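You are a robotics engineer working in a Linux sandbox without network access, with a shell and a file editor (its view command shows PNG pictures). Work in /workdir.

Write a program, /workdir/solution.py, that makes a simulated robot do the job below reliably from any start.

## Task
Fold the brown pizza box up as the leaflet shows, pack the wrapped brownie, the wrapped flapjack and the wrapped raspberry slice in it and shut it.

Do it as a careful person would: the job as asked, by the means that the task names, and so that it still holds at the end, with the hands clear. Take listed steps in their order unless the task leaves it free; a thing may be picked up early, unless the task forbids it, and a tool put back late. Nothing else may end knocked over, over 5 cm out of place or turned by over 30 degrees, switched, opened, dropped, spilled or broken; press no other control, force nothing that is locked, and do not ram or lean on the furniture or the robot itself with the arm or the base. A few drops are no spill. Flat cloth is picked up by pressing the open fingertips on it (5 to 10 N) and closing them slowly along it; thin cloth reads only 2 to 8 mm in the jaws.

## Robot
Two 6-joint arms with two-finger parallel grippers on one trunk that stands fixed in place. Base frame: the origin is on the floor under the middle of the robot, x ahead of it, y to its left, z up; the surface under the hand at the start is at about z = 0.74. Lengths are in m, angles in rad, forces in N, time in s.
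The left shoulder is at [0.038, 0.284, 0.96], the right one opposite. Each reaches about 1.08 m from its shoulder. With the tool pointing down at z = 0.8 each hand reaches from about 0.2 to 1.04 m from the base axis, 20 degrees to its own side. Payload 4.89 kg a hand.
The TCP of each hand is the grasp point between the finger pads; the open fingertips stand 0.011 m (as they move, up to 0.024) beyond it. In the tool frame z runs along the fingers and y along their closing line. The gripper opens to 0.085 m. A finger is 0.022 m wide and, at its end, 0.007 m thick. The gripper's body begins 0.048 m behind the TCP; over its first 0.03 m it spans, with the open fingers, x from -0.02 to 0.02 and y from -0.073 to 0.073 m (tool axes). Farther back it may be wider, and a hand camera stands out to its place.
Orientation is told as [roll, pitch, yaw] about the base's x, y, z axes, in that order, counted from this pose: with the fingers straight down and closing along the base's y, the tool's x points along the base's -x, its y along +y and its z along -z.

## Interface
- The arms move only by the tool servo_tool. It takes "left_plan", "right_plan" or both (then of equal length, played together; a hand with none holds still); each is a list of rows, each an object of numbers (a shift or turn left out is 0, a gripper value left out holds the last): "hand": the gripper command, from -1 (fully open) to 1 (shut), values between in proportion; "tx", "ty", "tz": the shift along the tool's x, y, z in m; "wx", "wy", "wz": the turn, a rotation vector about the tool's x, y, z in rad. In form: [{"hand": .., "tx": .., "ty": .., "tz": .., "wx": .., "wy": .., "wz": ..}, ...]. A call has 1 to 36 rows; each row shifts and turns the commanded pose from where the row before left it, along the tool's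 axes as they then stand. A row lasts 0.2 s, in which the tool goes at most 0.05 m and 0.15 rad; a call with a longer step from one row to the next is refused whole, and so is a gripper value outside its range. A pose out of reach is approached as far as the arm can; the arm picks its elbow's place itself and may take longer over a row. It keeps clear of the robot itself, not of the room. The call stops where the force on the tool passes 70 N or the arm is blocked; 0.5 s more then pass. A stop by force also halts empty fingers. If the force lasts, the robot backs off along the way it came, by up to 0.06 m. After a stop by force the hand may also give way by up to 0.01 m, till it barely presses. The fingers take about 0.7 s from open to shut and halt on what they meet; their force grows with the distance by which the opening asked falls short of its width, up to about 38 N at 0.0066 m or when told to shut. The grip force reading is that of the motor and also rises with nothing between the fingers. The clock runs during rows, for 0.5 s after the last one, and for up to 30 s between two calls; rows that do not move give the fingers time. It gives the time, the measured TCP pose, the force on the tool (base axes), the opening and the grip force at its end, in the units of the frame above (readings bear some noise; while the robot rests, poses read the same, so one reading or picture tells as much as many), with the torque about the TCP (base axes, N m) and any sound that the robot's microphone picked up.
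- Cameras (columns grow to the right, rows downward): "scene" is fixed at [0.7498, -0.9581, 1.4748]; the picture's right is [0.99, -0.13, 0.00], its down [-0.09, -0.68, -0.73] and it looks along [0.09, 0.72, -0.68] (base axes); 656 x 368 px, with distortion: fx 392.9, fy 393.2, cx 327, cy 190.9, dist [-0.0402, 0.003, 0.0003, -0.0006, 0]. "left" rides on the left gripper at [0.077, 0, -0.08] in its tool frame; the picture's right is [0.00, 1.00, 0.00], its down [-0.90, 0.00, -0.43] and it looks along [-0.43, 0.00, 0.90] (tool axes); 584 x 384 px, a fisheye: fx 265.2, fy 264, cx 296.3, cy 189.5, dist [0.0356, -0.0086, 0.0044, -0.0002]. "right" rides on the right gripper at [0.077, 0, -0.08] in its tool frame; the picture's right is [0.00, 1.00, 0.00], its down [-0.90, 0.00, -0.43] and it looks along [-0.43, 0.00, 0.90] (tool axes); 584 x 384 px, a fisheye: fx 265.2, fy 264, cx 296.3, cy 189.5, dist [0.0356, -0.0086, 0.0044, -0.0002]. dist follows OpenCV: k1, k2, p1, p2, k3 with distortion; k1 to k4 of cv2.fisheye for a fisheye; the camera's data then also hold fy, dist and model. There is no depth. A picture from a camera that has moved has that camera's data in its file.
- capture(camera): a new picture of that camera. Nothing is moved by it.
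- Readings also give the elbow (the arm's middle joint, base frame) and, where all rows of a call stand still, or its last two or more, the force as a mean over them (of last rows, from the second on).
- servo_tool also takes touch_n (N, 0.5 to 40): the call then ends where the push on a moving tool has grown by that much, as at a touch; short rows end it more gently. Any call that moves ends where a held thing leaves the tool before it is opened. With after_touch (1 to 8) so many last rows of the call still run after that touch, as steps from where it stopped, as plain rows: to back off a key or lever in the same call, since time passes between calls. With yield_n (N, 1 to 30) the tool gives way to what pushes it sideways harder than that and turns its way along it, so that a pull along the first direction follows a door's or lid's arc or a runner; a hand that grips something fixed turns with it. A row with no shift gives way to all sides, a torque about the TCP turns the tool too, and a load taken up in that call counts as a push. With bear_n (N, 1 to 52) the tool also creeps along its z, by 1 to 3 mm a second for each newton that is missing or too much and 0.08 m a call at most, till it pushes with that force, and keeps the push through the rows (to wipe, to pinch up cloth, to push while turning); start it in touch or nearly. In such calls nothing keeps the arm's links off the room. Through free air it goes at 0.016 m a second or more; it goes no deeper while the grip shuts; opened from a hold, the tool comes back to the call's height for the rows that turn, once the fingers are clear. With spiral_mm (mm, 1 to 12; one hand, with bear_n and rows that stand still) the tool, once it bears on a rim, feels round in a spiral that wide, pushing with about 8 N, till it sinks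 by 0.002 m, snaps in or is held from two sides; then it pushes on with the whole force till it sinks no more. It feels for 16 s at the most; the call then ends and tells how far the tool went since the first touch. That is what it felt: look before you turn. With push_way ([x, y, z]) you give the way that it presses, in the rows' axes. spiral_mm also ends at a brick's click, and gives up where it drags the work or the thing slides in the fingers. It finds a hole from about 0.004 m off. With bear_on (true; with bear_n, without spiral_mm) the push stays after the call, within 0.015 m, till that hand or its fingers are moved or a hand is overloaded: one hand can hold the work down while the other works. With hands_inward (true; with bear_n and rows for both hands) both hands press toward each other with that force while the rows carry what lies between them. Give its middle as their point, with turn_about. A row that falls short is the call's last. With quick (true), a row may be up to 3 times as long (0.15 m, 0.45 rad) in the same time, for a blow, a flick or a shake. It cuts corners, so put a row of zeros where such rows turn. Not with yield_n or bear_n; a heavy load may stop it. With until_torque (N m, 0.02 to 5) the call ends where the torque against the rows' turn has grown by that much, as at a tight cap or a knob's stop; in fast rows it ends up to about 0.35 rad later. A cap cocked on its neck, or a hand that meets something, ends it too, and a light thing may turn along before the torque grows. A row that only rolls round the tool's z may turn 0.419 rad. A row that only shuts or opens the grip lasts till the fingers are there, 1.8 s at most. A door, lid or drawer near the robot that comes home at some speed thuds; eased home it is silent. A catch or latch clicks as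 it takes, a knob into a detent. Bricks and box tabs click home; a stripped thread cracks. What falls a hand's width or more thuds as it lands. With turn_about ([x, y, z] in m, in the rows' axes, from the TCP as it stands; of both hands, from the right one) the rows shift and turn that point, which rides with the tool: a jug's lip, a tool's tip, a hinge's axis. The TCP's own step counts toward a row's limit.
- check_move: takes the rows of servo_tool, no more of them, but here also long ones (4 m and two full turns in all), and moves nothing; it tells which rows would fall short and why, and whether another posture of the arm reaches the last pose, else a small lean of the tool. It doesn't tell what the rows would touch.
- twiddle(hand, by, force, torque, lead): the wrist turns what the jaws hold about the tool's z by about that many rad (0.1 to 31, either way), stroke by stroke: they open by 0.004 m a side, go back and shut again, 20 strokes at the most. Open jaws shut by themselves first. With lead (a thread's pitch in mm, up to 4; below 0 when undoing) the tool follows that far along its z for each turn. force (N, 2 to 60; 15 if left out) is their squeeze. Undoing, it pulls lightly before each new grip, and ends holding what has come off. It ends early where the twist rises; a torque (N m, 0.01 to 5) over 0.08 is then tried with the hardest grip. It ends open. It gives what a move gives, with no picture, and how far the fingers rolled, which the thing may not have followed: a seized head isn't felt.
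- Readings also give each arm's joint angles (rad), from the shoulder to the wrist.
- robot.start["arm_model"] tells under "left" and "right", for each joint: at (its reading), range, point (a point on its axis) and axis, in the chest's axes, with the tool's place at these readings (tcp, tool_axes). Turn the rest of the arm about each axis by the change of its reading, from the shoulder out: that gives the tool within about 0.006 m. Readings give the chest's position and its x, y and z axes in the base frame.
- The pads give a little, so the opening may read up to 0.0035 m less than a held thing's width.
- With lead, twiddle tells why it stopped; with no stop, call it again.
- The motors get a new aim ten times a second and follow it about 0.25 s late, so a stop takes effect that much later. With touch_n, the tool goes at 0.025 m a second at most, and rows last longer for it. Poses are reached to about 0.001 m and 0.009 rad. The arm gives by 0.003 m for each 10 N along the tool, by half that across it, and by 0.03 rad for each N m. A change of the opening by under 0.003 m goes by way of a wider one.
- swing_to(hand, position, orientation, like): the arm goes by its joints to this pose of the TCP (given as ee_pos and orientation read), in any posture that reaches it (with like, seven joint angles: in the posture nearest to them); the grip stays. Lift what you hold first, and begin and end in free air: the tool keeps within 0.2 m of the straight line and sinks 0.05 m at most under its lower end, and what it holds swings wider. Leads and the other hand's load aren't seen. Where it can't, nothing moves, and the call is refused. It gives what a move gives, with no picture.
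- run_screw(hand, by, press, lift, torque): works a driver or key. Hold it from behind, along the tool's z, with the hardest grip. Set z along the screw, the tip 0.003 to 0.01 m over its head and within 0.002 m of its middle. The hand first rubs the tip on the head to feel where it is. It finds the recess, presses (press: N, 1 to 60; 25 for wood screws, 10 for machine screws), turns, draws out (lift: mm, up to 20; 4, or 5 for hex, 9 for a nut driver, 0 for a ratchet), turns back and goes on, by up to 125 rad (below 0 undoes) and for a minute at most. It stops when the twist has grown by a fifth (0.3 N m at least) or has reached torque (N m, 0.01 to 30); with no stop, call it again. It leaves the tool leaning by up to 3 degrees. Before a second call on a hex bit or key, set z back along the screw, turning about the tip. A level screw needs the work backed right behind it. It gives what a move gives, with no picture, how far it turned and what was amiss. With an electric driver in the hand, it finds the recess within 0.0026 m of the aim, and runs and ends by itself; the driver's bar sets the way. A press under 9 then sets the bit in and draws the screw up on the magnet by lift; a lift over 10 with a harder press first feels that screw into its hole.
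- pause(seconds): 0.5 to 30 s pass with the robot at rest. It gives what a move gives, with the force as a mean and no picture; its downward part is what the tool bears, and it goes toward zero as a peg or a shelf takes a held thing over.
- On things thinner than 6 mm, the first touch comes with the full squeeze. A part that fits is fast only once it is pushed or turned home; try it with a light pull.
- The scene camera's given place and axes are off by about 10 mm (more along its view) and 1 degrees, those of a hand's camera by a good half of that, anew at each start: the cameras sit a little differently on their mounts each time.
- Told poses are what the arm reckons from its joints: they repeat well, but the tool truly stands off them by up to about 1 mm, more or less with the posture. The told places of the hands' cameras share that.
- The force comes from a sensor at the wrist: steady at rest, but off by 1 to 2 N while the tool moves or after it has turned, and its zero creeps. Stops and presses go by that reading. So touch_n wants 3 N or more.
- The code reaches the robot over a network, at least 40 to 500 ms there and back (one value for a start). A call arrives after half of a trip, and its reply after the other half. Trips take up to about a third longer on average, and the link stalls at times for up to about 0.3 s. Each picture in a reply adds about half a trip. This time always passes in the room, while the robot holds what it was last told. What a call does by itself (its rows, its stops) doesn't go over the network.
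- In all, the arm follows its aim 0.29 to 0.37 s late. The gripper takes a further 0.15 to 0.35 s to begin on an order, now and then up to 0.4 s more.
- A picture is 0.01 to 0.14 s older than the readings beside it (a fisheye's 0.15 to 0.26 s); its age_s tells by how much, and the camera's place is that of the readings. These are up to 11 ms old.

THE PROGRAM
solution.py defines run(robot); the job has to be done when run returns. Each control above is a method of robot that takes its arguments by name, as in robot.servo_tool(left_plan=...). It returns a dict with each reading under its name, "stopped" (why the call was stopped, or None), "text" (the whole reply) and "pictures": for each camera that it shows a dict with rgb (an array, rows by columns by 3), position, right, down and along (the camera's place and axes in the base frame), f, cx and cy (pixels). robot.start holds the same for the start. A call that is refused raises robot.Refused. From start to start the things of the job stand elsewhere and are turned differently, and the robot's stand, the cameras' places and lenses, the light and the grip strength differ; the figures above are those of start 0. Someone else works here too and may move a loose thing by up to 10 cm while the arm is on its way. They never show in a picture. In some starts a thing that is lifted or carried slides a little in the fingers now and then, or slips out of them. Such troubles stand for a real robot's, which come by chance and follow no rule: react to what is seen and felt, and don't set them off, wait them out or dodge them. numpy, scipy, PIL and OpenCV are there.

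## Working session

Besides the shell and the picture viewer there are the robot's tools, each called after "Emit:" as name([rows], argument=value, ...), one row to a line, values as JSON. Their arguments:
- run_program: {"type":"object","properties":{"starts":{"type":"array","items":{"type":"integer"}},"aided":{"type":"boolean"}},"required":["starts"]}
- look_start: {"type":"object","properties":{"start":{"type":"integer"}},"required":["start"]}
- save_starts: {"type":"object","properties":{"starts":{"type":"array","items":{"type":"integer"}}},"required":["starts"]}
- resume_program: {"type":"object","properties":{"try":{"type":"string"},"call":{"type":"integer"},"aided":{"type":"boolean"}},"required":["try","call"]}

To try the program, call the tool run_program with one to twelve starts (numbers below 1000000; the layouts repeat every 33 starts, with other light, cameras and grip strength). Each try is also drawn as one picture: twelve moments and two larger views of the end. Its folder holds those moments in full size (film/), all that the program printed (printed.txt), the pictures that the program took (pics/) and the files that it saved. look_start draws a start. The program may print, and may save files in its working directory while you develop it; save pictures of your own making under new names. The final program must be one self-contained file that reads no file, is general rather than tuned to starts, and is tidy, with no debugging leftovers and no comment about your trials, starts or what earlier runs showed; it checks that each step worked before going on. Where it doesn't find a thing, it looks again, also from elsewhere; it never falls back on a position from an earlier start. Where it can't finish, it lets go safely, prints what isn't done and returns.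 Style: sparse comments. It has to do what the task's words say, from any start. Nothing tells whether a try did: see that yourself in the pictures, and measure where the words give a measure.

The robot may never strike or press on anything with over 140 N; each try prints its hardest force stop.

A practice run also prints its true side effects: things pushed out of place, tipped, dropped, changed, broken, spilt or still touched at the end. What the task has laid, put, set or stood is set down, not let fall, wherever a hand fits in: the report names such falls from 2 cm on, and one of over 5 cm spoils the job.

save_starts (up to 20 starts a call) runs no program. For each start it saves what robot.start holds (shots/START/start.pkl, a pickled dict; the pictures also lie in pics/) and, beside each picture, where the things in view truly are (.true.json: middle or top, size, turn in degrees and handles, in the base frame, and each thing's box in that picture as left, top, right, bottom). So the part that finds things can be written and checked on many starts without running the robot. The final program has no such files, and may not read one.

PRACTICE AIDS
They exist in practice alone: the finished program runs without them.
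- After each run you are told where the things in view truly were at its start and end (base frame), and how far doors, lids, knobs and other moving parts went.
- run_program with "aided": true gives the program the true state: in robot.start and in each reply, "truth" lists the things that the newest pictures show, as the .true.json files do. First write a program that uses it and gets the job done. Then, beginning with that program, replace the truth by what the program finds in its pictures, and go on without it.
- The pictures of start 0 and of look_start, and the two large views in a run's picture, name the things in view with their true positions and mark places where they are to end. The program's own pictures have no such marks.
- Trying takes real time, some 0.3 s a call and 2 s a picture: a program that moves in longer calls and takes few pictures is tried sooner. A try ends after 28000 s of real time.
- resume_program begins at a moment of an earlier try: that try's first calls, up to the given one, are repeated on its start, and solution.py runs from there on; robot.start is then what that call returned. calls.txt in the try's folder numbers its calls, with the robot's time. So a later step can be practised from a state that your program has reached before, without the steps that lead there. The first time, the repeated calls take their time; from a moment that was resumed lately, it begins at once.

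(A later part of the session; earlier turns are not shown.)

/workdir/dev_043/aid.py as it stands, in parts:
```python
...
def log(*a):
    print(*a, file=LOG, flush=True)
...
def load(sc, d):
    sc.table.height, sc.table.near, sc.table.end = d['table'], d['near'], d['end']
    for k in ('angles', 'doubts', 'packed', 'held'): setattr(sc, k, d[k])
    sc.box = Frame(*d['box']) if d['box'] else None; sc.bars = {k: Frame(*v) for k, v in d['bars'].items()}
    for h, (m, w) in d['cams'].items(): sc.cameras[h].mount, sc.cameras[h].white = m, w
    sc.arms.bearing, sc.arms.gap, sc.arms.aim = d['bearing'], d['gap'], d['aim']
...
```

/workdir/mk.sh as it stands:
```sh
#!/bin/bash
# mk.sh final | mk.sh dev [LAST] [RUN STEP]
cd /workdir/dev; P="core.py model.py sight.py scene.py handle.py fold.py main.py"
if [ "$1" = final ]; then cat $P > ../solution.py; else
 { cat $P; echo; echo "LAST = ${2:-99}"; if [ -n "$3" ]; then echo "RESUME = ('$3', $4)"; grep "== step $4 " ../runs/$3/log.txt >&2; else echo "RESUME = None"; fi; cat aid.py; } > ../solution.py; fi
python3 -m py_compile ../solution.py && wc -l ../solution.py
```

View /workdir/runs/046_start1004/film.png

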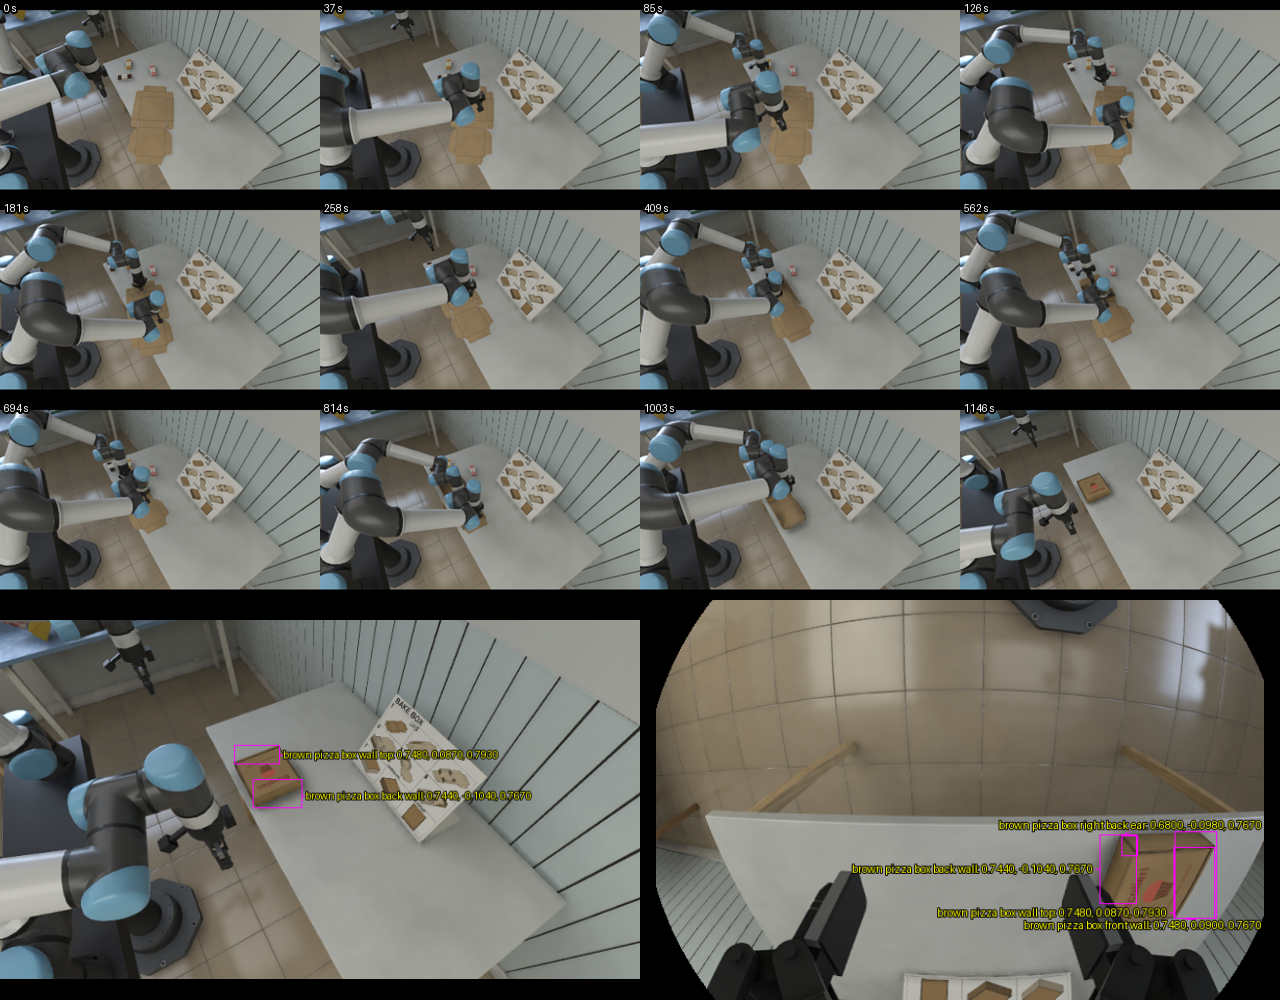

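```bash
cd /workdir; ls runs/046_start1004 | head; ls runs/046_start1004/pics | wc -l; tail -3 runs/046_start1004/calls.txt; cp solution.py sol_046.py; python3 - <<'E'
import json,glob
for s in range(33):
    f=glob.glob(f'/workdir/shots/{s}/pics/*scene*.true.json')+glob.glob(f'/workdir/shots/{s}/*scene*.true.json')
    T=json.load(open(f[0]))
    T=T if isinstance(T,list) else T.get('things',T)
    o=[]
    for t in T:
        if t['name']=='brown pizza box' or t['name'].startswith('wrapped'): o.append('%s(%d,%d)%d'%(t['name'].split()[-1][:3],t['centre'][0]*1000,t['centre'][1]*1000,(t['yaw']+(360 if t['name'][0]=='b' else 180))%360-180))
    print(s,*o)
E
```

```text
calls.txt
film
film.png
pics
printed.txt
solution.py
190
568 1140.4 s servo_tool
569 1141.5 s servo_tool
570 1145.6 s servo_tool
0 box(780,-224)20 bro(728,62)-86 fla(837,121)-109 sli(991,23)163
1 box(739,-200)7 bro(682,141)-86 fla(754,298)-172 sli(931,187)3
2 box(821,-167)3 bro(710,342)36 fla(770,162)-17 sli(949,169)3
3 box(788,-129)10 bro(745,137)-151 fla(1062,126)-90 sli(949,93)160
4 box(799,-187)27 bro(727,225)31 fla(770,94)5 sli(874,124)-97
5 box(769,-77)14 bro(647,213)63 fla(819,320)121 sli(975,304)-144
6 box(825,-280)-9 bro(784,-42)179 fla(844,71)33 sli(963,148)-115
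7 box(747,-310)-8 bro(772,6)-27 fla(992,15)4 sli(726,156)39
8 box(788,-231)-175 bro(686,270)-85 fla(935,48)71 sli(903,209)96
9 box(779,-182)15 bro(688,192)-163 fla(671,37)-155 sli(1026,86)90
10 box(752,-263)-11 bro(672,90)142 fla(818,70)-78 sli(943,91)24
11 box(773,-220)2 bro(709,106)44 fla(843,102)-100 sli(994,152)154
12 box(768,-138)11 bro(732,164)65 fla(879,103)99 sli(1030,38)-81
13 box(770,-150)-6 bro(662,227)-92 fla(823,178)-174 sli(1022,149)116
14 box(792,-228)-33 bro(733,141)159 fla(821,261)65 sli(964,92)73
15 box(765,-220)-11 bro(637,67)-101 fla(796,208)58 sli(947,162)-130
16 box(761,-283)-29 bro(714,250)57 fla(835,130)173 sli(882,-7)82
17 box(820,-293)-6 bro(659,15)15 fla(785,78)-115 sli(931,85)111
18 box(751,-242)-30 bro(714,174)64 fla(932,68)-110 sli(710,40)26
19 box(778,-312)-26 bro(664,8)107 fla(771,110)127 sli(901,206)20
20 box(777,-172)20 bro(722,151)-13 fla(784,257)-158 sli(841,128)87
21 box(797,-198)-14 bro(717,139)139 fla(824,68)-72 sli(853,242)82
22 box(745,-111)1 bro(742,171)-93 fla(827,169)63 sli(949,-35)-70
23 box(792,-98)35 bro(732,164)-12 fla(820,272)15 sli(956,178)-15
24 box(771,-213)7 bro(625,9)-85 fla(751,71)122 sli(876,32)158
25 box(792,-263)-6 bro(684,76)90 fla(853,205)-122 sli(825,57)-169
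26 box(830,-157)1 bro(731,234)26 fla(954,92)-133 sli(866,299)-111
27 box(794,-61)-19 bro(667,200)9 fla(724,317)-92 sli(868,276)-25
28 box(805,-194)17 bro(945,203)29 fla(763,89)-91 sli(974,69)172
29 box(740,-139)-1 bro(676,226)152 fla(891,317)137 sli(852,176)-73
30 box(754,-179)1 bro(745,97)-173 fla(759,212)-162 sli(944,96)25
31 box(797,-176)5 bro(715,357)70 fla(869,124)4 sli(1035,150)-172
32 box(782,-96)-11 bro(668,177)-85 fla(859,249)-76 sli(1018,-6)142
```

```bash
cd /workdir && ./mk.sh dev && cat > tmp/sum.sh <<'E'
#!/bin/bash
for r in /workdir/runs/$1*; do echo "${r##*/}: $(grep '^END' $r/log.txt | tr -d "':,{}" | sed 's/END//; s/\/t0//g' | cut -c1-260)"; grep -E "^!! (Could|Not|The hands)|Error" $r/log.txt | cut -c1-110 | sed 's/^/    /'; done
E
chmod +x tmp/sum.sh
```

```text
1486 ../solution.py
```

Emit:
run_program(starts=[37,71,108,142,176,211,246,281,317,351,387,421], aided=true)

```text
start 37: the program ran to its end; ended at 1204 s after 665 calls; force stops 0; side effects: none; picture: runs/047_start37/film.png
truly, at the start (base frame, m): brown pizza box middle [0.799, -0.187, 0.741], turned -153.0 degrees; wrapped brownie middle [0.727, 0.225, 0.751], turned 31.0 degrees; brown pizza box inside top [0.8, -0.189, 0.743], turned -153.0 degrees; wrapped flapjack middle [0.77, 0.094, 0.751], turned 5.0 degrees; wrapped raspberry slice middle [0.873, 0.124, 0.751], turned -97.0 degrees; brown pizza box right side middle [0.695, -0.241, 0.741], turned to 0.0 degrees (shut 90.0, open 0.0); brown pizza box inner wall middle [0.717, -0.027, 0.741], turned to 0.0 degrees (shut 90.0, open 0.0); brown pizza box right back ear middle [0.751, -0.349, 0.741], turned to 0.0 degrees (shut 90.0, open 0.0); brown pizza box wall top middle [0.73, -0.053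, 0.741], turned to -0.0 degrees (shut 90.0, open 0.0); brown pizza box right front ear middle [0.639, -0.132, 0.741], turned to -0.0 degrees (shut 90.0, open 0.0); brown pizza box front wall middle [0.743, -0.078, 0.741], turned to -0.0 degrees (shut 90.0, open 0.0); brown pizza box left front ear middle [0.847, -0.025, 0.741], turned to -0.0 degrees (shut 90.0, open 0.0); brown pizza box right lid wing middle [0.816, -0.452, 0.741], turned to 0.0 degrees (shut 90.0, open 0.0); brown pizza box back wall middle [0.856, -0.296, 0.741], turned to -0.0 degrees (shut 90.0, open 0.0)
truly, at the end (base frame, m): brown pizza box middle [0.743, -0.015, 0.741], turned -178.0 degrees; brown pizza box back wall middle [0.746, -0.113, 0.767], turned to 87.6 degrees (shut 90.0, open 0.0); brown pizza box wall top middle [0.74, 0.079, 0.792], turned to 90.7 degrees (shut 90.0, open 0.0); brown pizza box front wall middle [0.739, 0.082, 0.767], turned to 89.4 degrees (shut 90.0, open 0.0); brown pizza box right lid wing middle [0.656, -0.022, 0.772], turned to 89.7 degrees (shut 90.0, open 0.0); brown pizza box inner wall middle [0.74, 0.075, 0.767], turned to 88.5 degrees (shut 90.0, open 0.0)
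truly, parts that move: brown pizza box right side turns from 90 (shut) to 0 (open) degrees: 0 at the start, 0 to 142.2 on the way, 89.4 at the end; brown pizza box inner wall turns from 90 (shut) to 0 (open) degrees: 0 at the start, 0 to 123.9 on the way, 88.5 at the end; brown pizza box right back ear turns from 90 (shut) to 0 (open) degrees: 0 at the start, -17.1 to 155.2 on the way, 90 at the end; brown pizza box wall top turns from 90 (shut) to 0 (open) degrees: -0 at the start, -0 to 92.4 on the way, 90.7 at the end; brown pizza box right front ear turns from 90 (shut) to 0 (open) degrees: -0 at the start, -17.1 to 154.6 on the way, 89.6 at the end; brown pizza box front wall turns from 90 (shut) to 0 (open) degrees: -0 at the start, -0.1 to 90.7 on the way, 89.4 at the end; brown pizza box left front ear turns from 90 (shut) to 0 (open) degrees: -0 at the start, -14.4 to 156.4 on the way, 89.6 at the end; brown pizza box right lid wing turns from 90 (shut) to 0 (open) degrees: 0 at the start, 0 to 155.5 on the way, 89.7 at the end
Could not fold the sides up yet: the box could not be moved into place.
The box is folded, packed and shut.

start 71: the program ran to its end; ended at 640 s after 400 calls; force stops 0; side effects: none; picture: runs/047_start71/film.png
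truly, at the start (base frame, m): brown pizza box middle [0.769, -0.077, 0.741], turned -166.0 degrees; wrapped brownie middle [0.647, 0.213, 0.751], turned 63.0 degrees; brown pizza box inside top [0.769, -0.079, 0.743], turned -166.0 degrees; wrapped flapjack middle [0.819, 0.32, 0.751], turned 121.0 degrees; wrapped raspberry slice middle [0.975, 0.304, 0.751], turned -144.0 degrees; brown pizza box right side middle [0.655, -0.105, 0.741], turned to 0.0 degrees (shut 90.0, open 0.0); brown pizza box right front ear middle [0.626, 0.014, 0.741], turned to -0.0 degrees (shut 90.0, open 0.0); brown pizza box right back ear middle [0.684, -0.223, 0.741], turned to 0.0 degrees (shut 90.0, open 0.0); brown pizza box front wall middle [0.74, 0.042, 0.741], turned to -0.0 degrees (shut 90.0, open 0.0); brown pizza box wall top middle [0.733, 0.07, 0.741], turned to -0.0 degrees (shut 90.0, open 0.0); brown pizza box inner wall middle [0.726, 0.097, 0.741], turned to 0.0 degrees (shut 90.0, open 0.0); brown pizza box back wall middle [0.798, -0.196, 0.741], turned to -0.0 degrees (shut 90.0, open 0.0); brown pizza box right lid wing middle [0.722, -0.338, 0.741], turned to 0.0 degrees (shut 90.0, open 0.0)
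truly, at the end (base frame, m): brown pizza box middle [0.735, -0.068, 0.742], turned -172.0 degrees; wrapped brownie middle [0.627, 0.461, 0.751], turned -89.0 degrees; brown pizza box inside top [0.735, -0.07, 0.743], turned -172.0 degrees; wrapped flapjack middle [0.819, 0.32, 0.751], turned 121.0 degrees; wrapped raspberry slice middle [0.975, 0.304, 0.751], turned -144.0 degrees; brown pizza box right lid wing middle [0.66, -0.323, 0.742], turned to 0.1 degrees (shut 90.0, open 0.0); brown pizza box right back ear middle [0.635, -0.204, 0.742], turned to 0.0 degrees (shut 90.0, open 0.0); brown pizza box lid middle [0.766, -0.305, 0.741], turned to 0.0 degrees (shut 90.0, open 0.0); brown pizza box lid flap middle [0.781, -0.417, 0.742], turned to 0.0 degrees (shut 90.0, open 0.0); brown pizza box right side middle [0.619, -0.083, 0.742], turned to 0.0 degrees (shut 90.0, open 0.0); brown pizza box back wall middle [0.751, -0.189, 0.742], turned to -0.0 degrees (shut 90.0, open 0.0); brown pizza box inner wall middle [0.711, 0.11, 0.742], turned to -0.0 degrees (shut 90.0, open 0.0); brown pizza box right front ear middle [0.603, 0.038, 0.742], turned to 0.0 degrees (shut 90.0, open 0.0); brown pizza box wall top middle [0.715, 0.082, 0.742], turned to -0.0 degrees (shut 90.0, open 0.0)
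truly, parts that move: brown pizza box right side turns from 90 (shut) to 0 (open) degrees: 0 at the start, 0 to 0 on the way, 0 at the end; brown pizza box right front ear turns from 90 (shut) to 0 (open) degrees: -0 at the start, -0 to -0 on the way, 0 at the end; brown pizza box right back ear turns from 90 (shut) to 0 (open) degrees: 0 at the start, 0 to 0 on the way, 0 at the end; brown pizza box front wall turns from 90 (shut) to 0 (open) degrees: -0 at the start, -0 to -0 on the way, 0 at the end; brown pizza box wall top turns from 90 (shut) to 0 (open) degrees: -0 at the start, -0 to -0 on the way, -0 at the end; brown pizza box inner wall turns from 90 (shut) to 0 (open) degrees: 0 at the start, 0 to 0 on the way, -0 at the end; brown pizza box back wall turns from 90 (shut) to 0 (open) degrees: -0 at the start, -0 to -0 on the way, -0 at the end; brown pizza box right lid wing turns from 90 (shut) to 0 (open) degrees: 0 at the start, 0 to 0.1 on the way, 0.1 at the end
Could not fold the sides up yet: the box could not be moved into place.
Could not fold the sides up yet: the box could not be moved into place.
Could not fold the sides up yet: the box could not be moved into place.
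Could not fold the sides up yet: the box could not be moved into place.
Could not fold the sides up yet: the box could not be moved into place.
Not done: fold the sides up, turn the ears in, fold the front wall up, lock the inner wall, fold the wings up, fold the flap up, pack the brownie, pack the flapjack, pack the raspberry slice, raise the lid, bend the lid over, shut the lid.

start 108: the program ran to its end; ended at 1138 s after 601 calls; force stops 0; side effects: none; picture: runs/047_start108/film.png
truly, at the start (base frame, m): brown pizza box middle [0.779, -0.183, 0.741], turned -165.0 degrees; wrapped brownie middle [0.688, 0.191, 0.751], turned -163.0 degrees; brown pizza box inside top [0.779, -0.184, 0.743], turned -165.0 degrees; wrapped flapjack middle [0.671, 0.036, 0.751], turned -155.0 degrees; wrapped raspberry slice middle [1.026, 0.086, 0.751], turned 90.0 degrees; brown pizza box right side middle [0.665, -0.212, 0.741], turned to 0.0 degrees (shut 90.0, open 0.0); brown pizza box right front ear middle [0.635, -0.093, 0.741], turned to -0.0 degrees (shut 90.0, open 0.0); brown pizza box right back ear middle [0.696, -0.33, 0.741], turned to 0.0 degrees (shut 90.0, open 0.0); brown pizza box front wall middle [0.748, -0.064, 0.741], turned to -0.0 degrees (shut 90.0, open 0.0); brown pizza box wall top middle [0.741, -0.036, 0.741], turned to -0.0 degrees (shut 90.0, open 0.0); brown pizza box inner wall middle [0.734, -0.009, 0.741], turned to 0.0 degrees (shut 90.0, open 0.0); brown pizza box back wall middle [0.809, -0.301, 0.741], turned to -0.0 degrees (shut 90.0, open 0.0); brown pizza box right lid wing middle [0.736, -0.444, 0.741], turned to 0.0 degrees (shut 90.0, open 0.0)
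truly, at the end (base frame, m): brown pizza box middle [0.742, -0.008, 0.741], turned -180.0 degrees; brown pizza box wall top middle [0.741, 0.086, 0.792], turned to 91.3 degrees (shut 90.0, open 0.0); brown pizza box back wall middle [0.742, -0.106, 0.767], turned to 87.5 degrees (shut 90.0, open 0.0); brown pizza box front wall middle [0.741, 0.089, 0.767], turned to 89.4 degrees (shut 90.0, open 0.0); brown pizza box lid flap middle [0.741, 0.077, 0.775], turned to 88.1 degrees (shut 90.0, open 0.0)
truly, parts that move: brown pizza box right side turns from 90 (shut) to 0 (open) degrees: 0 at the start, 0 to 141.3 on the way, 89.4 at the end; brown pizza box right front ear turns from 90 (shut) to 0 (open) degrees: -0 at the start, -13.9 to 154.4 on the way, 89.6 at the end; brown pizza box right back ear turns from 90 (shut) to 0 (open) degrees: 0 at the start, -13.9 to 153.8 on the way, 89.9 at the end; brown pizza box front wall turns from 90 (shut) to 0 (open) degrees: -0 at the start, -0.1 to 90.6 on the way, 89.4 at the end; brown pizza box wall top turns from 90 (shut) to 0 (open) degrees: -0 at the start, -0 to 92.9 on the way, 91.3 at the end; brown pizza box inner wall turns from 90 (shut) to 0 (open) degrees: 0 at the start, 0 to 124.4 on the way, 87.9 at the end; brown pizza box back wall turns from 90 (shut) to 0 (open) degrees: -0 at the start, -1.1 to 90.5 on the way, 87.5 at the end; brown pizza box right lid wing turns from 90 (shut) to 0 (open) degrees: 0 at the start, 0 to 153.9 on the way, 88.7 at the end
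The box is folded, packed and shut.

start 142: the program ran to its end; ended at 1157 s after 652 calls; force stops 0; side effects: none; picture: runs/047_start142/film.png
truly, at the start (base frame, m): brown pizza box middle [0.752, -0.263, 0.741], turned 169.0 degrees; wrapped brownie middle [0.672, 0.09, 0.751], turned 142.0 degrees; brown pizza box inside top [0.752, -0.265, 0.743], turned 169.0 degrees; wrapped flapjack middle [0.818, 0.07, 0.751], turned -78.0 degrees; wrapped raspberry slice middle [0.943, 0.091, 0.751], turned 24.0 degrees; brown pizza box right back ear middle [0.613, -0.359, 0.741], turned to 0.0 degrees (shut 90.0, open 0.0); brown pizza box right side middle [0.637, -0.24, 0.741], turned to 0.0 degrees (shut 90.0, open 0.0); brown pizza box back wall middle [0.728, -0.383, 0.741], turned to -0.0 degrees (shut 90.0, open 0.0); brown pizza box right lid wing middle [0.599, -0.48, 0.741], turned to 0.0 degrees (shut 90.0, open 0.0); brown pizza box right front ear middle [0.662, -0.12, 0.741], turned to -0.0 degrees (shut 90.0, open 0.0); brown pizza box lid middle [0.705, -0.497, 0.741], turned to 0.0 degrees (shut 90.0, open 0.0); brown pizza box front wall middle [0.776, -0.143, 0.741], turned to -0.0 degrees (shut 90.0, open 0.0); brown pizza box left back ear middle [0.843, -0.405, 0.741], turned to 0.0 degrees (shut 90.0, open 0.0); brown pizza box left side middle [0.867, -0.286, 0.741], turned to 0.0 degrees (shut 90.0, open 0.0); brown pizza box wall top middle [0.782, -0.115, 0.741], turned to -0.0 degrees (shut 90.0, open 0.0); brown pizza box left lid wing middle [0.809, -0.522, 0.741], turned to 0.0 degrees (shut 90.0, open 0.0)
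truly, at the end (base frame, m): brown pizza box right back ear middle [0.682, -0.099, 0.767], turned to 89.5 degrees (shut 90.0, open 0.0); brown pizza box wall top middle [0.747, 0.088, 0.793], turned to 89.6 degrees (shut 90.0, open 0.0); brown pizza box back wall middle [0.745, -0.103, 0.767], turned to 87.6 degrees (shut 90.0, open 0.0); brown pizza box front wall middle [0.747, 0.091, 0.767], turned to 89.4 degrees (shut 90.0, open 0.0); brown pizza box inner wall middle [0.747, 0.084, 0.767], turned to 89.6 degrees (shut 90.0, open 0.0)
truly, parts that move: brown pizza box right back ear turns from 90 (shut) to 0 (open) degrees: 0 at the start, -18.4 to 154 on the way, 89.5 at the end; brown pizza box right side turns from 90 (shut) to 0 (open) degrees: 0 at the start, 0 to 142.7 on the way, 89.4 at the end; brown pizza box back wall turns from 90 (shut) to 0 (open) degrees: -0 at the start, -1.1 to 90.5 on the way, 87.6 at the end; brown pizza box right lid wing turns from 90 (shut) to 0 (open) degrees: 0 at the start, 0 to 155 on the way, 89 at the end; brown pizza box right front ear turns from 90 (shut) to 0 (open) degrees: -0 at the start, -18.4 to 153.4 on the way, 89.6 at the end; brown pizza box lid turns from 90 (shut) to 0 (open) degrees: 0 at the start, -2.3 to 93 on the way, 93 at the end; brown pizza box front wall turns from 90 (shut) to 0 (open) degrees: -0 at the start, -0.1 to 90.5 on the way, 89.4 at the end; brown pizza box left back ear turns from 90 (shut) to 0 (open) degrees: 0 at the start, -14.4 to 155.6 on the way, 89.5 at the end
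Could not fold the front wall up yet: the front stands at only 0 degrees.
The box is folded, packed and shut.

start 176: the program ran to its end; ended at 1206 s after 551 calls; force stops 0; side effects: none; picture: runs/047_start176/film.png
truly, at the start (base frame, m): brown pizza box middle [0.773, -0.22, 0.741], turned -178.0 degrees; wrapped brownie middle [0.709, 0.106, 0.751], turned 44.0 degrees; brown pizza box inside top [0.773, -0.222, 0.743], turned -178.0 degrees; wrapped flapjack middle [0.843, 0.102, 0.751], turned -100.0 degrees; wrapped raspberry slice middle [0.994, 0.152, 0.751], turned 154.0 degrees; brown pizza box right side middle [0.656, -0.225, 0.741], turned to 0.0 degrees (shut 90.0, open 0.0); brown pizza box right front ear middle [0.651, -0.102, 0.741], turned to -0.0 degrees (shut 90.0, open 0.0); brown pizza box right back ear middle [0.66, -0.346, 0.741], turned to 0.0 degrees (shut 90.0, open 0.0); brown pizza box front wall middle [0.768, -0.098, 0.741], turned to -0.0 degrees (shut 90.0, open 0.0); brown pizza box wall top middle [0.767, -0.069, 0.741], turned to -0.0 degrees (shut 90.0, open 0.0); brown pizza box back wall middle [0.777, -0.342, 0.741], turned to -0.0 degrees (shut 90.0, open 0.0); brown pizza box inner wall middle [0.766, -0.041, 0.741], turned to 0.0 degrees (shut 90.0, open 0.0); brown pizza box right lid wing middle [0.675, -0.467, 0.741], turned to 0.0 degrees (shut 90.0, open 0.0); brown pizza box left side middle [0.89, -0.216, 0.741], turned to 0.0 degrees (shut 90.0, open 0.0); brown pizza box left front ear middle [0.885, -0.093, 0.741], turned to -0.0 degrees (shut 90.0, open 0.0); brown pizza box lid middle [0.782, -0.459, 0.741], turned to 0.0 degrees (shut 90.0, open 0.0)
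truly, at the end (base frame, m): brown pizza box middle [0.744, -0.009, 0.741], turned 179.0 degrees; brown pizza box back wall middle [0.743, -0.107, 0.767], turned to 87.6 degrees (shut 90.0, open 0.0); brown pizza box wall top middle [0.745, 0.084, 0.792], turned to 91.8 degrees (shut 90.0, open 0.0); brown pizza box front wall middle [0.745, 0.088, 0.767], turned to 89.4 degrees (shut 90.0, open 0.0); brown pizza box inner wall middle [0.745, 0.08, 0.767], turned to 87.4 degrees (shut 90.0, open 0.0)
truly, parts that move: brown pizza box right side turns from 90 (shut) to 0 (open) degrees: 0 at the start, -0.1 to 142.5 on the way, 89.5 at the end; brown pizza box right front ear turns from 90 (shut) to 0 (open) degrees: -0 at the start, -17.9 to 155.9 on the way, 89.6 at the end; brown pizza box right back ear turns from 90 (shut) to 0 (open) degrees: 0 at the start, -17.8 to 155.1 on the way, 89.9 at the end; brown pizza box front wall turns from 90 (shut) to 0 (open) degrees: -0 at the start, -0.2 to 90.6 on the way, 89.4 at the end; brown pizza box wall top turns from 90 (shut) to 0 (open) degrees: -0 at the start, -0 to 93 on the way, 91.8 at the end; brown pizza box back wall turns from 90 (shut) to 0 (open) degrees: -0 at the start, -1.2 to 90.5 on the way, 87.6 at the end; brown pizza box inner wall turns from 90 (shut) to 0 (open) degrees: 0 at the start, -0.1 to 126.6 on the way, 87.4 at the end; brown pizza box right lid wing turns from 90 (shut) to 0 (open) degrees: 0 at the start, 0 to 156.1 on the way, 88.3 at the end
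The box is folded, packed and shut.

start 211: the program ran to its end; ended at 1224 s after 556 calls; force stops 0; side effects: none; picture: runs/047_start211/film.png
truly, at the start (base frame, m): brown pizza box middle [0.77, -0.15, 0.741], turned 174.0 degrees; wrapped brownie middle [0.662, 0.227, 0.751], turned -92.0 degrees; brown pizza box inside top [0.77, -0.152, 0.743], turned 174.0 degrees; wrapped flapjack middle [0.823, 0.178, 0.751], turned -174.0 degrees; wrapped raspberry slice middle [1.022, 0.149, 0.751], turned 116.0 degrees; brown pizza box right back ear middle [0.64, -0.258, 0.741], turned to 0.0 degrees (shut 90.0, open 0.0); brown pizza box right lid wing middle [0.637, -0.38, 0.741], turned to 0.0 degrees (shut 90.0, open 0.0); brown pizza box right side middle [0.654, -0.137, 0.741], turned to 0.0 degrees (shut 90.0, open 0.0); brown pizza box back wall middle [0.757, -0.272, 0.741], turned to -0.0 degrees (shut 90.0, open 0.0); brown pizza box lid middle [0.744, -0.388, 0.741], turned to 0.0 degrees (shut 90.0, open 0.0); brown pizza box right front ear middle [0.668, -0.016, 0.741], turned to -0.0 degrees (shut 90.0, open 0.0); brown pizza box inner wall middle [0.79, 0.028, 0.741], turned to 0.0 degrees (shut 90.0, open 0.0); brown pizza box lid flap middle [0.731, -0.5, 0.741], turned to 0.0 degrees (shut 90.0, open 0.0); brown pizza box wall top middle [0.787, 0.0, 0.741], turned to -0.0 degrees (shut 90.0, open 0.0); brown pizza box left back ear middle [0.873, -0.284, 0.741], turned to 0.0 degrees (shut 90.0, open 0.0); brown pizza box front wall middle [0.784, -0.029, 0.741], turned to -0.0 degrees (shut 90.0, open 0.0)
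truly, at the end (base frame, m): brown pizza box back wall middle [0.743, -0.108, 0.767], turned to 87.6 degrees (shut 90.0, open 0.0); brown pizza box wall top middle [0.747, 0.084, 0.792], turned to 91.3 degrees (shut 90.0, open 0.0); brown pizza box front wall middle [0.747, 0.087, 0.767], turned to 89.4 degrees (shut 90.0, open 0.0)
truly, parts that move: brown pizza box right back ear turns from 90 (shut) to 0 (open) degrees: 0 at the start, -22.4 to 154.5 on the way, 90.2 at the end; brown pizza box right lid wing turns from 90 (shut) to 0 (open) degrees: 0 at the start, 0 to 154.3 on the way, 88.4 at the end; brown pizza box right side turns from 90 (shut) to 0 (open) degrees: 0 at the start, 0 to 144.2 on the way, 89.4 at the end; brown pizza box back wall turns from 90 (shut) to 0 (open) degrees: -0 at the start, -1.2 to 90.5 on the way, 87.6 at the end; brown pizza box lid turns from 90 (shut) to 0 (open) degrees: 0 at the start, -2.5 to 92.9 on the way, 92.9 at the end; brown pizza box right front ear turns from 90 (shut) to 0 (open) degrees: -0 at the start, -22.4 to 155.6 on the way, 89.6 at the end; brown pizza box inner wall turns from 90 (shut) to 0 (open) degrees: 0 at the start, 0 to 127.6 on the way, 87.9 at the end; brown pizza box lid flap turns from 90 (shut) to 0 (open) degrees: 0 at the start, 0 to 112.9 on the way, 86.8 at the end
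The box is folded, packed and shut.

start 246: the program ran to its end; ended at 1092 s after 565 calls; force stops 0; side effects: none; picture: runs/047_start246/film.png
truly, at the start (base frame, m): brown pizza box middle [0.765, -0.22, 0.741], turned 169.0 degrees; wrapped brownie middle [0.637, 0.067, 0.751], turned -101.0 degrees; brown pizza box inside top [0.765, -0.221, 0.743], turned 169.0 degrees; wrapped flapjack middle [0.796, 0.208, 0.751], turned 58.0 degrees; wrapped raspberry slice middle [0.947, 0.162, 0.751], turned -130.0 degrees; brown pizza box right back ear middle [0.626, -0.316, 0.741], turned to 0.0 degrees (shut 90.0, open 0.0); brown pizza box back wall middle [0.741, -0.339, 0.741], turned to -0.0 degrees (shut 90.0, open 0.0); brown pizza box right side middle [0.65, -0.196, 0.741], turned to 0.0 degrees (shut 90.0, open 0.0); brown pizza box right lid wing middle [0.612, -0.436, 0.741], turned to 0.0 degrees (shut 90.0, open 0.0); brown pizza box lid middle [0.718, -0.454, 0.741], turned to 0.0 degrees (shut 90.0, open 0.0); brown pizza box left back ear middle [0.856, -0.362, 0.741], turned to 0.0 degrees (shut 90.0, open 0.0); brown pizza box left lid wing middle [0.822, -0.479, 0.741], turned to 0.0 degrees (shut 90.0, open 0.0); brown pizza box right front ear middle [0.675, -0.076, 0.741], turned to -0.0 degrees (shut 90.0, open 0.0); brown pizza box left side middle [0.88, -0.243, 0.741], turned to 0.0 degrees (shut 90.0, open 0.0); brown pizza box lid flap middle [0.695, -0.564, 0.741], turned to 0.0 degrees (shut 90.0, open 0.0); brown pizza box front wall middle [0.789, -0.1, 0.741], turned to -0.0 degrees (shut 90.0, open 0.0)
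truly, at the end (base frame, m): brown pizza box middle [0.746, -0.007, 0.741], turned 179.0 degrees; brown pizza box wall top middle [0.748, 0.087, 0.792], turned to 90.6 degrees (shut 90.0, open 0.0); brown pizza box back wall middle [0.744, -0.104, 0.767], turned to 87.7 degrees (shut 90.0, open 0.0); brown pizza box front wall middle [0.748, 0.09, 0.767], turned to 89.4 degrees (shut 90.0, open 0.0); brown pizza box inner wall middle [0.748, 0.083, 0.767], turned to 88.6 degrees (shut 90.0, open 0.0)
truly, parts that move: brown pizza box right back ear turns from 90 (shut) to 0 (open) degrees: 0 at the start, -19.6 to 154.2 on the way, 90.4 at the end; brown pizza box back wall turns from 90 (shut) to 0 (open) degrees: -0 at the start, -1.3 to 90.5 on the way, 87.7 at the end; brown pizza box right side turns from 90 (shut) to 0 (open) degrees: 0 at the start, 0 to 143.2 on the way, 89.3 at the end; brown pizza box right lid wing turns from 90 (shut) to 0 (open) degrees: 0 at the start, 0 to 155.3 on the way, 87.9 at the end; brown pizza box lid turns from 90 (shut) to 0 (open) degrees: 0 at the start, -2.5 to 92.7 on the way, 92.7 at the end; brown pizza box left back ear turns from 90 (shut) to 0 (open) degrees: 0 at the start, -13.6 to 155.9 on the way, 91.3 at the end; brown pizza box left lid wing turns from 90 (shut) to 0 (open) degrees: 0 at the start, 0 to 156.6 on the way, 93.3 at the end; brown pizza box right front ear turns from 90 (shut) to 0 (open) degrees: -0 at the start, -19.6 to 155 on the way, 89.6 at the end
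The box is folded, packed and shut.

start 281: the program ran to its end; ended at 1105 s after 586 calls; force stops 0; side effects: none; picture: runs/047_start281/film.png
truly, at the start (base frame, m): brown pizza box middle [0.82, -0.293, 0.741], turned 174.0 degrees; wrapped brownie middle [0.659, 0.015, 0.751], turned 15.0 degrees; brown pizza box inside top [0.819, -0.294, 0.743], turned 174.0 degrees; wrapped flapjack middle [0.785, 0.078, 0.751], turned -115.0 degrees; wrapped raspberry slice middle [0.931, 0.085, 0.751], turned 111.0 degrees; brown pizza box right side middle [0.703, -0.28, 0.741], turned to 0.0 degrees (shut 90.0, open 0.0); brown pizza box right back ear middle [0.69, -0.401, 0.741], turned to 0.0 degrees (shut 90.0, open 0.0); brown pizza box right front ear middle [0.716, -0.159, 0.741], turned to -0.0 degrees (shut 90.0, open 0.0); brown pizza box right lid wing middle [0.688, -0.523, 0.741], turned to 0.0 degrees (shut 90.0, open 0.0); brown pizza box back wall middle [0.807, -0.414, 0.741], turned to -0.0 degrees (shut 90.0, open 0.0)
truly, at the end (base frame, m): brown pizza box middle [0.743, -0.007, 0.741], turned -180.0 degrees; brown pizza box wall top middle [0.743, 0.086, 0.793], turned to 90.5 degrees (shut 90.0, open 0.0); brown pizza box back wall middle [0.743, -0.104, 0.767], turned to 89.4 degrees (shut 90.0, open 0.0); brown pizza box front wall middle [0.743, 0.09, 0.767], turned to 89.4 degrees (shut 90.0, open 0.0); brown pizza box inner wall middle [0.743, 0.083, 0.767], turned to 88.7 degrees (shut 90.0, open 0.0)
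truly, parts that move: brown pizza box right side turns from 90 (shut) to 0 (open) degrees: 0 at the start, 0 to 141.9 on the way, 89.4 at the end; brown pizza box right back ear turns from 90 (shut) to 0 (open) degrees: 0 at the start, -15.9 to 156.4 on the way, 90.5 at the end; brown pizza box right front ear turns from 90 (shut) to 0 (open) degrees: -0 at the start, -16 to 154.2 on the way, 89.6 at the end; brown pizza box right lid wing turns from 90 (shut) to 0 (open) degrees: 0 at the start, 0 to 154.6 on the way, 89.2 at the end; brown pizza box back wall turns from 90 (shut) to 0 (open) degrees: -0 at the start, -1.2 to 90.5 on the way, 89.4 at the end; brown pizza box front wall turns from 90 (shut) to 0 (open) degrees: -0 at the start, -0.1 to 90.6 on the way, 89.4 at the end; brown pizza box wall top turns from 90 (shut) to 0 (open) degrees: -0 at the start, -0 to 92.3 on the way, 90.5 at the end; brown pizza box inner wall turns from 90 (shut) to 0 (open) degrees: 0 at the start, -0.2 to 126.9 on the way, 88.7 at the end
The box is folded, packed and shut.

start 317: the program ran to its end; ended at 1145 s after 582 calls; force stops 0; side effects: none; picture: runs/047_start317/film.png
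truly, at the start (base frame, m): brown pizza box middle [0.777, -0.172, 0.741], turned -160.0 degrees; wrapped brownie middle [0.722, 0.151, 0.751], turned -13.0 degrees; brown pizza box inside top [0.778, -0.174, 0.743], turned -160.0 degrees; wrapped flapjack middle [0.784, 0.257, 0.751], turned -158.0 degrees; wrapped raspberry slice middle [0.841, 0.128, 0.751], turned 87.0 degrees; brown pizza box right back ear middle [0.709, -0.326, 0.741], turned to 0.0 degrees (shut 90.0, open 0.0); brown pizza box right side middle [0.667, -0.212, 0.741], turned to 0.0 degrees (shut 90.0, open 0.0); brown pizza box back wall middle [0.819, -0.287, 0.741], turned to -0.0 degrees (shut 90.0, open 0.0); brown pizza box right lid wing middle [0.759, -0.437, 0.741], turned to 0.0 degrees (shut 90.0, open 0.0); brown pizza box lid middle [0.859, -0.397, 0.741], turned to 0.0 degrees (shut 90.0, open 0.0); brown pizza box right front ear middle [0.625, -0.097, 0.741], turned to -0.0 degrees (shut 90.0, open 0.0); brown pizza box front wall middle [0.735, -0.057, 0.741], turned to -0.0 degrees (shut 90.0, open 0.0); brown pizza box left back ear middle [0.929, -0.246, 0.741], turned to 0.0 degrees (shut 90.0, open 0.0); brown pizza box left side middle [0.887, -0.132, 0.741], turned to 0.0 degrees (shut 90.0, open 0.0); brown pizza box wall top middle [0.725, -0.03, 0.741], turned to -0.0 degrees (shut 90.0, open 0.0); brown pizza box left lid wing middle [0.961, -0.363, 0.741], turned to 0.0 degrees (shut 90.0, open 0.0)
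truly, at the end (base frame, m): brown pizza box middle [0.743, -0.013, 0.741], turned -179.0 degrees; brown pizza box right back ear middle [0.682, -0.107, 0.767], turned to 91.5 degrees (shut 90.0, open 0.0); brown pizza box back wall middle [0.745, -0.111, 0.767], turned to 87.8 degrees (shut 90.0, open 0.0); brown pizza box wall top middle [0.742, 0.081, 0.793], turned to 90.1 degrees (shut 90.0, open 0.0); brown pizza box front wall middle [0.742, 0.084, 0.767], turned to 89.4 degrees (shut 90.0, open 0.0)
truly, parts that move: brown pizza box right back ear turns from 90 (shut) to 0 (open) degrees: 0 at the start, -17.6 to 156.5 on the way, 91.5 at the end; brown pizza box right side turns from 90 (shut) to 0 (open) degrees: 0 at the start, 0 to 142.4 on the way, 89.3 at the end; brown pizza box back wall turns from 90 (shut) to 0 (open) degrees: -0 at the start, -1 to 90.5 on the way, 87.8 at the end; brown pizza box right lid wing turns from 90 (shut) to 0 (open) degrees: 0 at the start, 0 to 154.6 on the way, 88.8 at the end; brown pizza box lid turns from 90 (shut) to 0 (open) degrees: 0 at the start, -2.3 to 92.5 on the way, 92.5 at the end; brown pizza box right front ear turns from 90 (shut) to 0 (open) degrees: -0 at the start, -17.6 to 153.6 on the way, 89.6 at the end; brown pizza box front wall turns from 90 (shut) to 0 (open) degrees: -0 at the start, -0.1 to 90.5 on the way, 89.4 at the end; brown pizza box left back ear turns from 90 (shut) to 0 (open) degrees: 0 at the start, -14.3 to 155.8 on the way, 90.8 at the end
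The box is folded, packed and shut.

start 351: the program ran to its end; ended at 1373 s after 591 calls; force stops 0; side effects: none; picture: runs/047_start351/film.png
truly, at the start (base frame, m): brown pizza box middle [0.797, -0.198, 0.741], turned 166.0 degrees; wrapped brownie middle [0.717, 0.139, 0.751], turned 139.0 degrees; brown pizza box inside top [0.796, -0.199, 0.743], turned 166.0 degrees; wrapped flapjack middle [0.824, 0.068, 0.751], turned -72.0 degrees; wrapped raspberry slice middle [0.853, 0.242, 0.751], turned 82.0 degrees; brown pizza box right lid wing middle [0.632, -0.406, 0.741], turned to 0.0 degrees (shut 90.0, open 0.0); brown pizza box right back ear middle [0.653, -0.287, 0.741], turned to 0.0 degrees (shut 90.0, open 0.0); brown pizza box lid middle [0.737, -0.43, 0.741], turned to 0.0 degrees (shut 90.0, open 0.0); brown pizza box back wall middle [0.766, -0.316, 0.741], turned to -0.0 degrees (shut 90.0, open 0.0); brown pizza box lid flap middle [0.709, -0.538, 0.741], turned to 0.0 degrees (shut 90.0, open 0.0); brown pizza box right side middle [0.683, -0.169, 0.741], turned to 0.0 degrees (shut 90.0, open 0.0); brown pizza box left lid wing middle [0.84, -0.46, 0.741], turned to 0.0 degrees (shut 90.0, open 0.0); brown pizza box left back ear middle [0.88, -0.345, 0.741], turned to 0.0 degrees (shut 90.0, open 0.0); brown pizza box left side middle [0.91, -0.227, 0.741], turned to 0.0 degrees (shut 90.0, open 0.0); brown pizza box right front ear middle [0.714, -0.05, 0.741], turned to -0.0 degrees (shut 90.0, open 0.0); brown pizza box front wall middle [0.827, -0.079, 0.741], turned to -0.0 degrees (shut 90.0, open 0.0)
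truly, at the end (base frame, m): brown pizza box wall top middle [0.746, 0.087, 0.793], turned to 90.4 degrees (shut 90.0, open 0.0); brown pizza box back wall middle [0.746, -0.104, 0.767], turned to 88.2 degrees (shut 90.0, open 0.0); brown pizza box front wall middle [0.746, 0.091, 0.767], turned to 89.4 degrees (shut 90.0, open 0.0); brown pizza box inner wall middle [0.746, 0.083, 0.767], turned to 88.8 degrees (shut 90.0, open 0.0); brown pizza box lid flap middle [0.746, 0.079, 0.769], turned to 87.3 degrees (shut 90.0, open 0.0)
truly, parts that move: brown pizza box right lid wing turns from 90 (shut) to 0 (open) degrees: 0 at the start, 0 to 155 on the way, 90.1 at the end; brown pizza box right back ear turns from 90 (shut) to 0 (open) degrees: 0 at the start, -19.6 to 157.7 on the way, 91.3 at the end; brown pizza box lid turns from 90 (shut) to 0 (open) degrees: 0 at the start, -2.4 to 92.5 on the way, 92.5 at the end; brown pizza box back wall turns from 90 (shut) to 0 (open) degrees: -0 at the start, -1.4 to 90.5 on the way, 88.2 at the end; brown pizza box lid flap turns from 90 (shut) to 0 (open) degrees: 0 at the start, 0 to 112.9 on the way, 87.3 at the end; brown pizza box right side turns from 90 (shut) to 0 (open) degrees: 0 at the start, 0 to 143.2 on the way, 89.3 at the end; brown pizza box left lid wing turns from 90 (shut) to 0 (open) degrees: 0 at the start, 0 to 154.6 on the way, 92.2 at the end; brown pizza box left back ear turns from 90 (shut) to 0 (open) degrees: 0 at the start, -17.2 to 152.5 on the way, 89.5 at the end
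The box is folded, packed and shut.

start 387: the program ran to its end; ended at 1230 s after 561 calls; force stops 0; side effects: none; picture: runs/047_start387/film.png
truly, at the start (base frame, m): brown pizza box middle [0.771, -0.213, 0.741], turned -173.0 degrees; wrapped brownie middle [0.625, 0.009, 0.751], turned -85.0 degrees; brown pizza box inside top [0.772, -0.215, 0.743], turned -173.0 degrees; wrapped flapjack middle [0.751, 0.071, 0.751], turned 122.0 degrees; wrapped raspberry slice middle [0.876, 0.032, 0.751], turned 158.0 degrees; brown pizza box right back ear middle [0.671, -0.349, 0.741], turned to 0.0 degrees (shut 90.0, open 0.0); brown pizza box back wall middle [0.787, -0.334, 0.741], turned to -0.0 degrees (shut 90.0, open 0.0); brown pizza box right lid wing middle [0.696, -0.468, 0.741], turned to 0.0 degrees (shut 90.0, open 0.0); brown pizza box right side middle [0.655, -0.228, 0.741], turned to 0.0 degrees (shut 90.0, open 0.0); brown pizza box lid middle [0.802, -0.45, 0.741], turned to 0.0 degrees (shut 90.0, open 0.0); brown pizza box left back ear middle [0.903, -0.319, 0.741], turned to 0.0 degrees (shut 90.0, open 0.0); brown pizza box left lid wing middle [0.909, -0.44, 0.741], turned to 0.0 degrees (shut 90.0, open 0.0); brown pizza box lid flap middle [0.817, -0.562, 0.741], turned to 0.0 degrees (shut 90.0, open 0.0); brown pizza box left side middle [0.888, -0.198, 0.741], turned to 0.0 degrees (shut 90.0, open 0.0); brown pizza box right front ear middle [0.64, -0.107, 0.741], turned to -0.0 degrees (shut 90.0, open 0.0); brown pizza box front wall middle [0.756, -0.092, 0.741], turned to -0.0 degrees (shut 90.0, open 0.0)
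truly, at the end (base frame, m): brown pizza box wall top middle [0.745, 0.087, 0.792], turned to 91.7 degrees (shut 90.0, open 0.0); brown pizza box back wall middle [0.746, -0.104, 0.767], turned to 87.6 degrees (shut 90.0, open 0.0); brown pizza box front wall middle [0.745, 0.09, 0.767], turned to 89.4 degrees (shut 90.0, open 0.0); brown pizza box inner wall middle [0.745, 0.083, 0.767], turned to 87.5 degrees (shut 90.0, open 0.0); brown pizza box lid flap middle [0.745, 0.079, 0.77], turned to 86.9 degrees (shut 90.0, open 0.0)
truly, parts that move: brown pizza box right back ear turns from 90 (shut) to 0 (open) degrees: 0 at the start, -16.9 to 157.7 on the way, 90 at the end; brown pizza box back wall turns from 90 (shut) to 0 (open) degrees: -0 at the start, -0.7 to 90.5 on the way, 87.6 at the end; brown pizza box right lid wing turns from 90 (shut) to 0 (open) degrees: 0 at the start, 0 to 156.4 on the way, 89.8 at the end; brown pizza box right side turns from 90 (shut) to 0 (open) degrees: 0 at the start, 0 to 142.2 on the way, 89.5 at the end; brown pizza box lid turns from 90 (shut) to 0 (open) degrees: 0 at the start, -2.1 to 92.9 on the way, 92.9 at the end; brown pizza box left back ear turns from 90 (shut) to 0 (open) degrees: 0 at the start, -17.3 to 153.3 on the way, 90 at the end; brown pizza box left lid wing turns from 90 (shut) to 0 (open) degrees: 0 at the start, 0 to 154 on the way, 91.8 at the end; brown pizza box lid flap turns from 90 (shut) to 0 (open) degrees: 0 at the start, 0 to 112 on the way, 86.9 at the end
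The box is folded, packed and shut.

start 421: the program ran to its end; ended at 1217 s after 581 calls; force stops 0; side effects: none; picture: runs/047_start421/film.png
truly, at the start (base frame, m): brown pizza box middle [0.792, -0.263, 0.741], turned 174.0 degrees; wrapped brownie middle [0.684, 0.076, 0.751], turned 90.0 degrees; brown pizza box inside top [0.792, -0.265, 0.743], turned 174.0 degrees; wrapped flapjack middle [0.853, 0.205, 0.751], turned -122.0 degrees; wrapped raspberry slice middle [0.825, 0.057, 0.751], turned -169.0 degrees; brown pizza box right side middle [0.676, -0.251, 0.741], turned to 0.0 degrees (shut 90.0, open 0.0); brown pizza box right back ear middle [0.663, -0.372, 0.741], turned to 0.0 degrees (shut 90.0, open 0.0); brown pizza box right front ear middle [0.689, -0.129, 0.741], turned to -0.0 degrees (shut 90.0, open 0.0); brown pizza box back wall middle [0.779, -0.385, 0.741], turned to -0.0 degrees (shut 90.0, open 0.0); brown pizza box front wall middle [0.805, -0.142, 0.741], turned to -0.0 degrees (shut 90.0, open 0.0); brown pizza box right lid wing middle [0.66, -0.493, 0.741], turned to 0.0 degrees (shut 90.0, open 0.0); brown pizza box wall top middle [0.809, -0.113, 0.741], turned to -0.0 degrees (shut 90.0, open 0.0); brown pizza box inner wall middle [0.812, -0.085, 0.741], turned to 0.0 degrees (shut 90.0, open 0.0); brown pizza box lid middle [0.767, -0.501, 0.741], turned to 0.0 degrees (shut 90.0, open 0.0); brown pizza box left side middle [0.909, -0.276, 0.741], turned to 0.0 degrees (shut 90.0, open 0.0); brown pizza box left back ear middle [0.896, -0.397, 0.741], turned to 0.0 degrees (shut 90.0, open 0.0)
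truly, at the end (base frame, m): brown pizza box wall top middle [0.746, 0.085, 0.793], turned to 90.5 degrees (shut 90.0, open 0.0); brown pizza box back wall middle [0.743, -0.106, 0.767], turned to 87.5 degrees (shut 90.0, open 0.0); brown pizza box front wall middle [0.746, 0.089, 0.767], turned to 89.4 degrees (shut 90.0, open 0.0); brown pizza box inner wall middle [0.746, 0.082, 0.767], turned to 88.7 degrees (shut 90.0, open 0.0); brown pizza box lid flap middle [0.746, 0.077, 0.771], turned to 87.2 degrees (shut 90.0, open 0.0)
truly, parts that move: brown pizza box right side turns from 90 (shut) to 0 (open) degrees: 0 at the start, 0 to 142.3 on the way, 89.3 at the end; brown pizza box right back ear turns from 90 (shut) to 0 (open) degrees: 0 at the start, -17.2 to 152.6 on the way, 89.7 at the end; brown pizza box right front ear turns from 90 (shut) to 0 (open) degrees: -0 at the start, -17.2 to 155.9 on the way, 89.6 at the end; brown pizza box back wall turns from 90 (shut) to 0 (open) degrees: -0 at the start, -0.9 to 90.5 on the way, 87.5 at the end; brown pizza box front wall turns from 90 (shut) to 0 (open) degrees: -0 at the start, -0.2 to 90.6 on the way, 89.4 at the end; brown pizza box right lid wing turns from 90 (shut) to 0 (open) degrees: 0 at the start, 0 to 155.4 on the way, 88.5 at the end; brown pizza box wall top turns from 90 (shut) to 0 (open) degrees: -0 at the start, -0.1 to 92.1 on the way, 90.5 at the end; brown pizza box inner wall turns from 90 (shut) to 0 (open) degrees: 0 at the start, -0.2 to 125.5 on the way, 88.7 at the end
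The box is folded, packed and shut.
```

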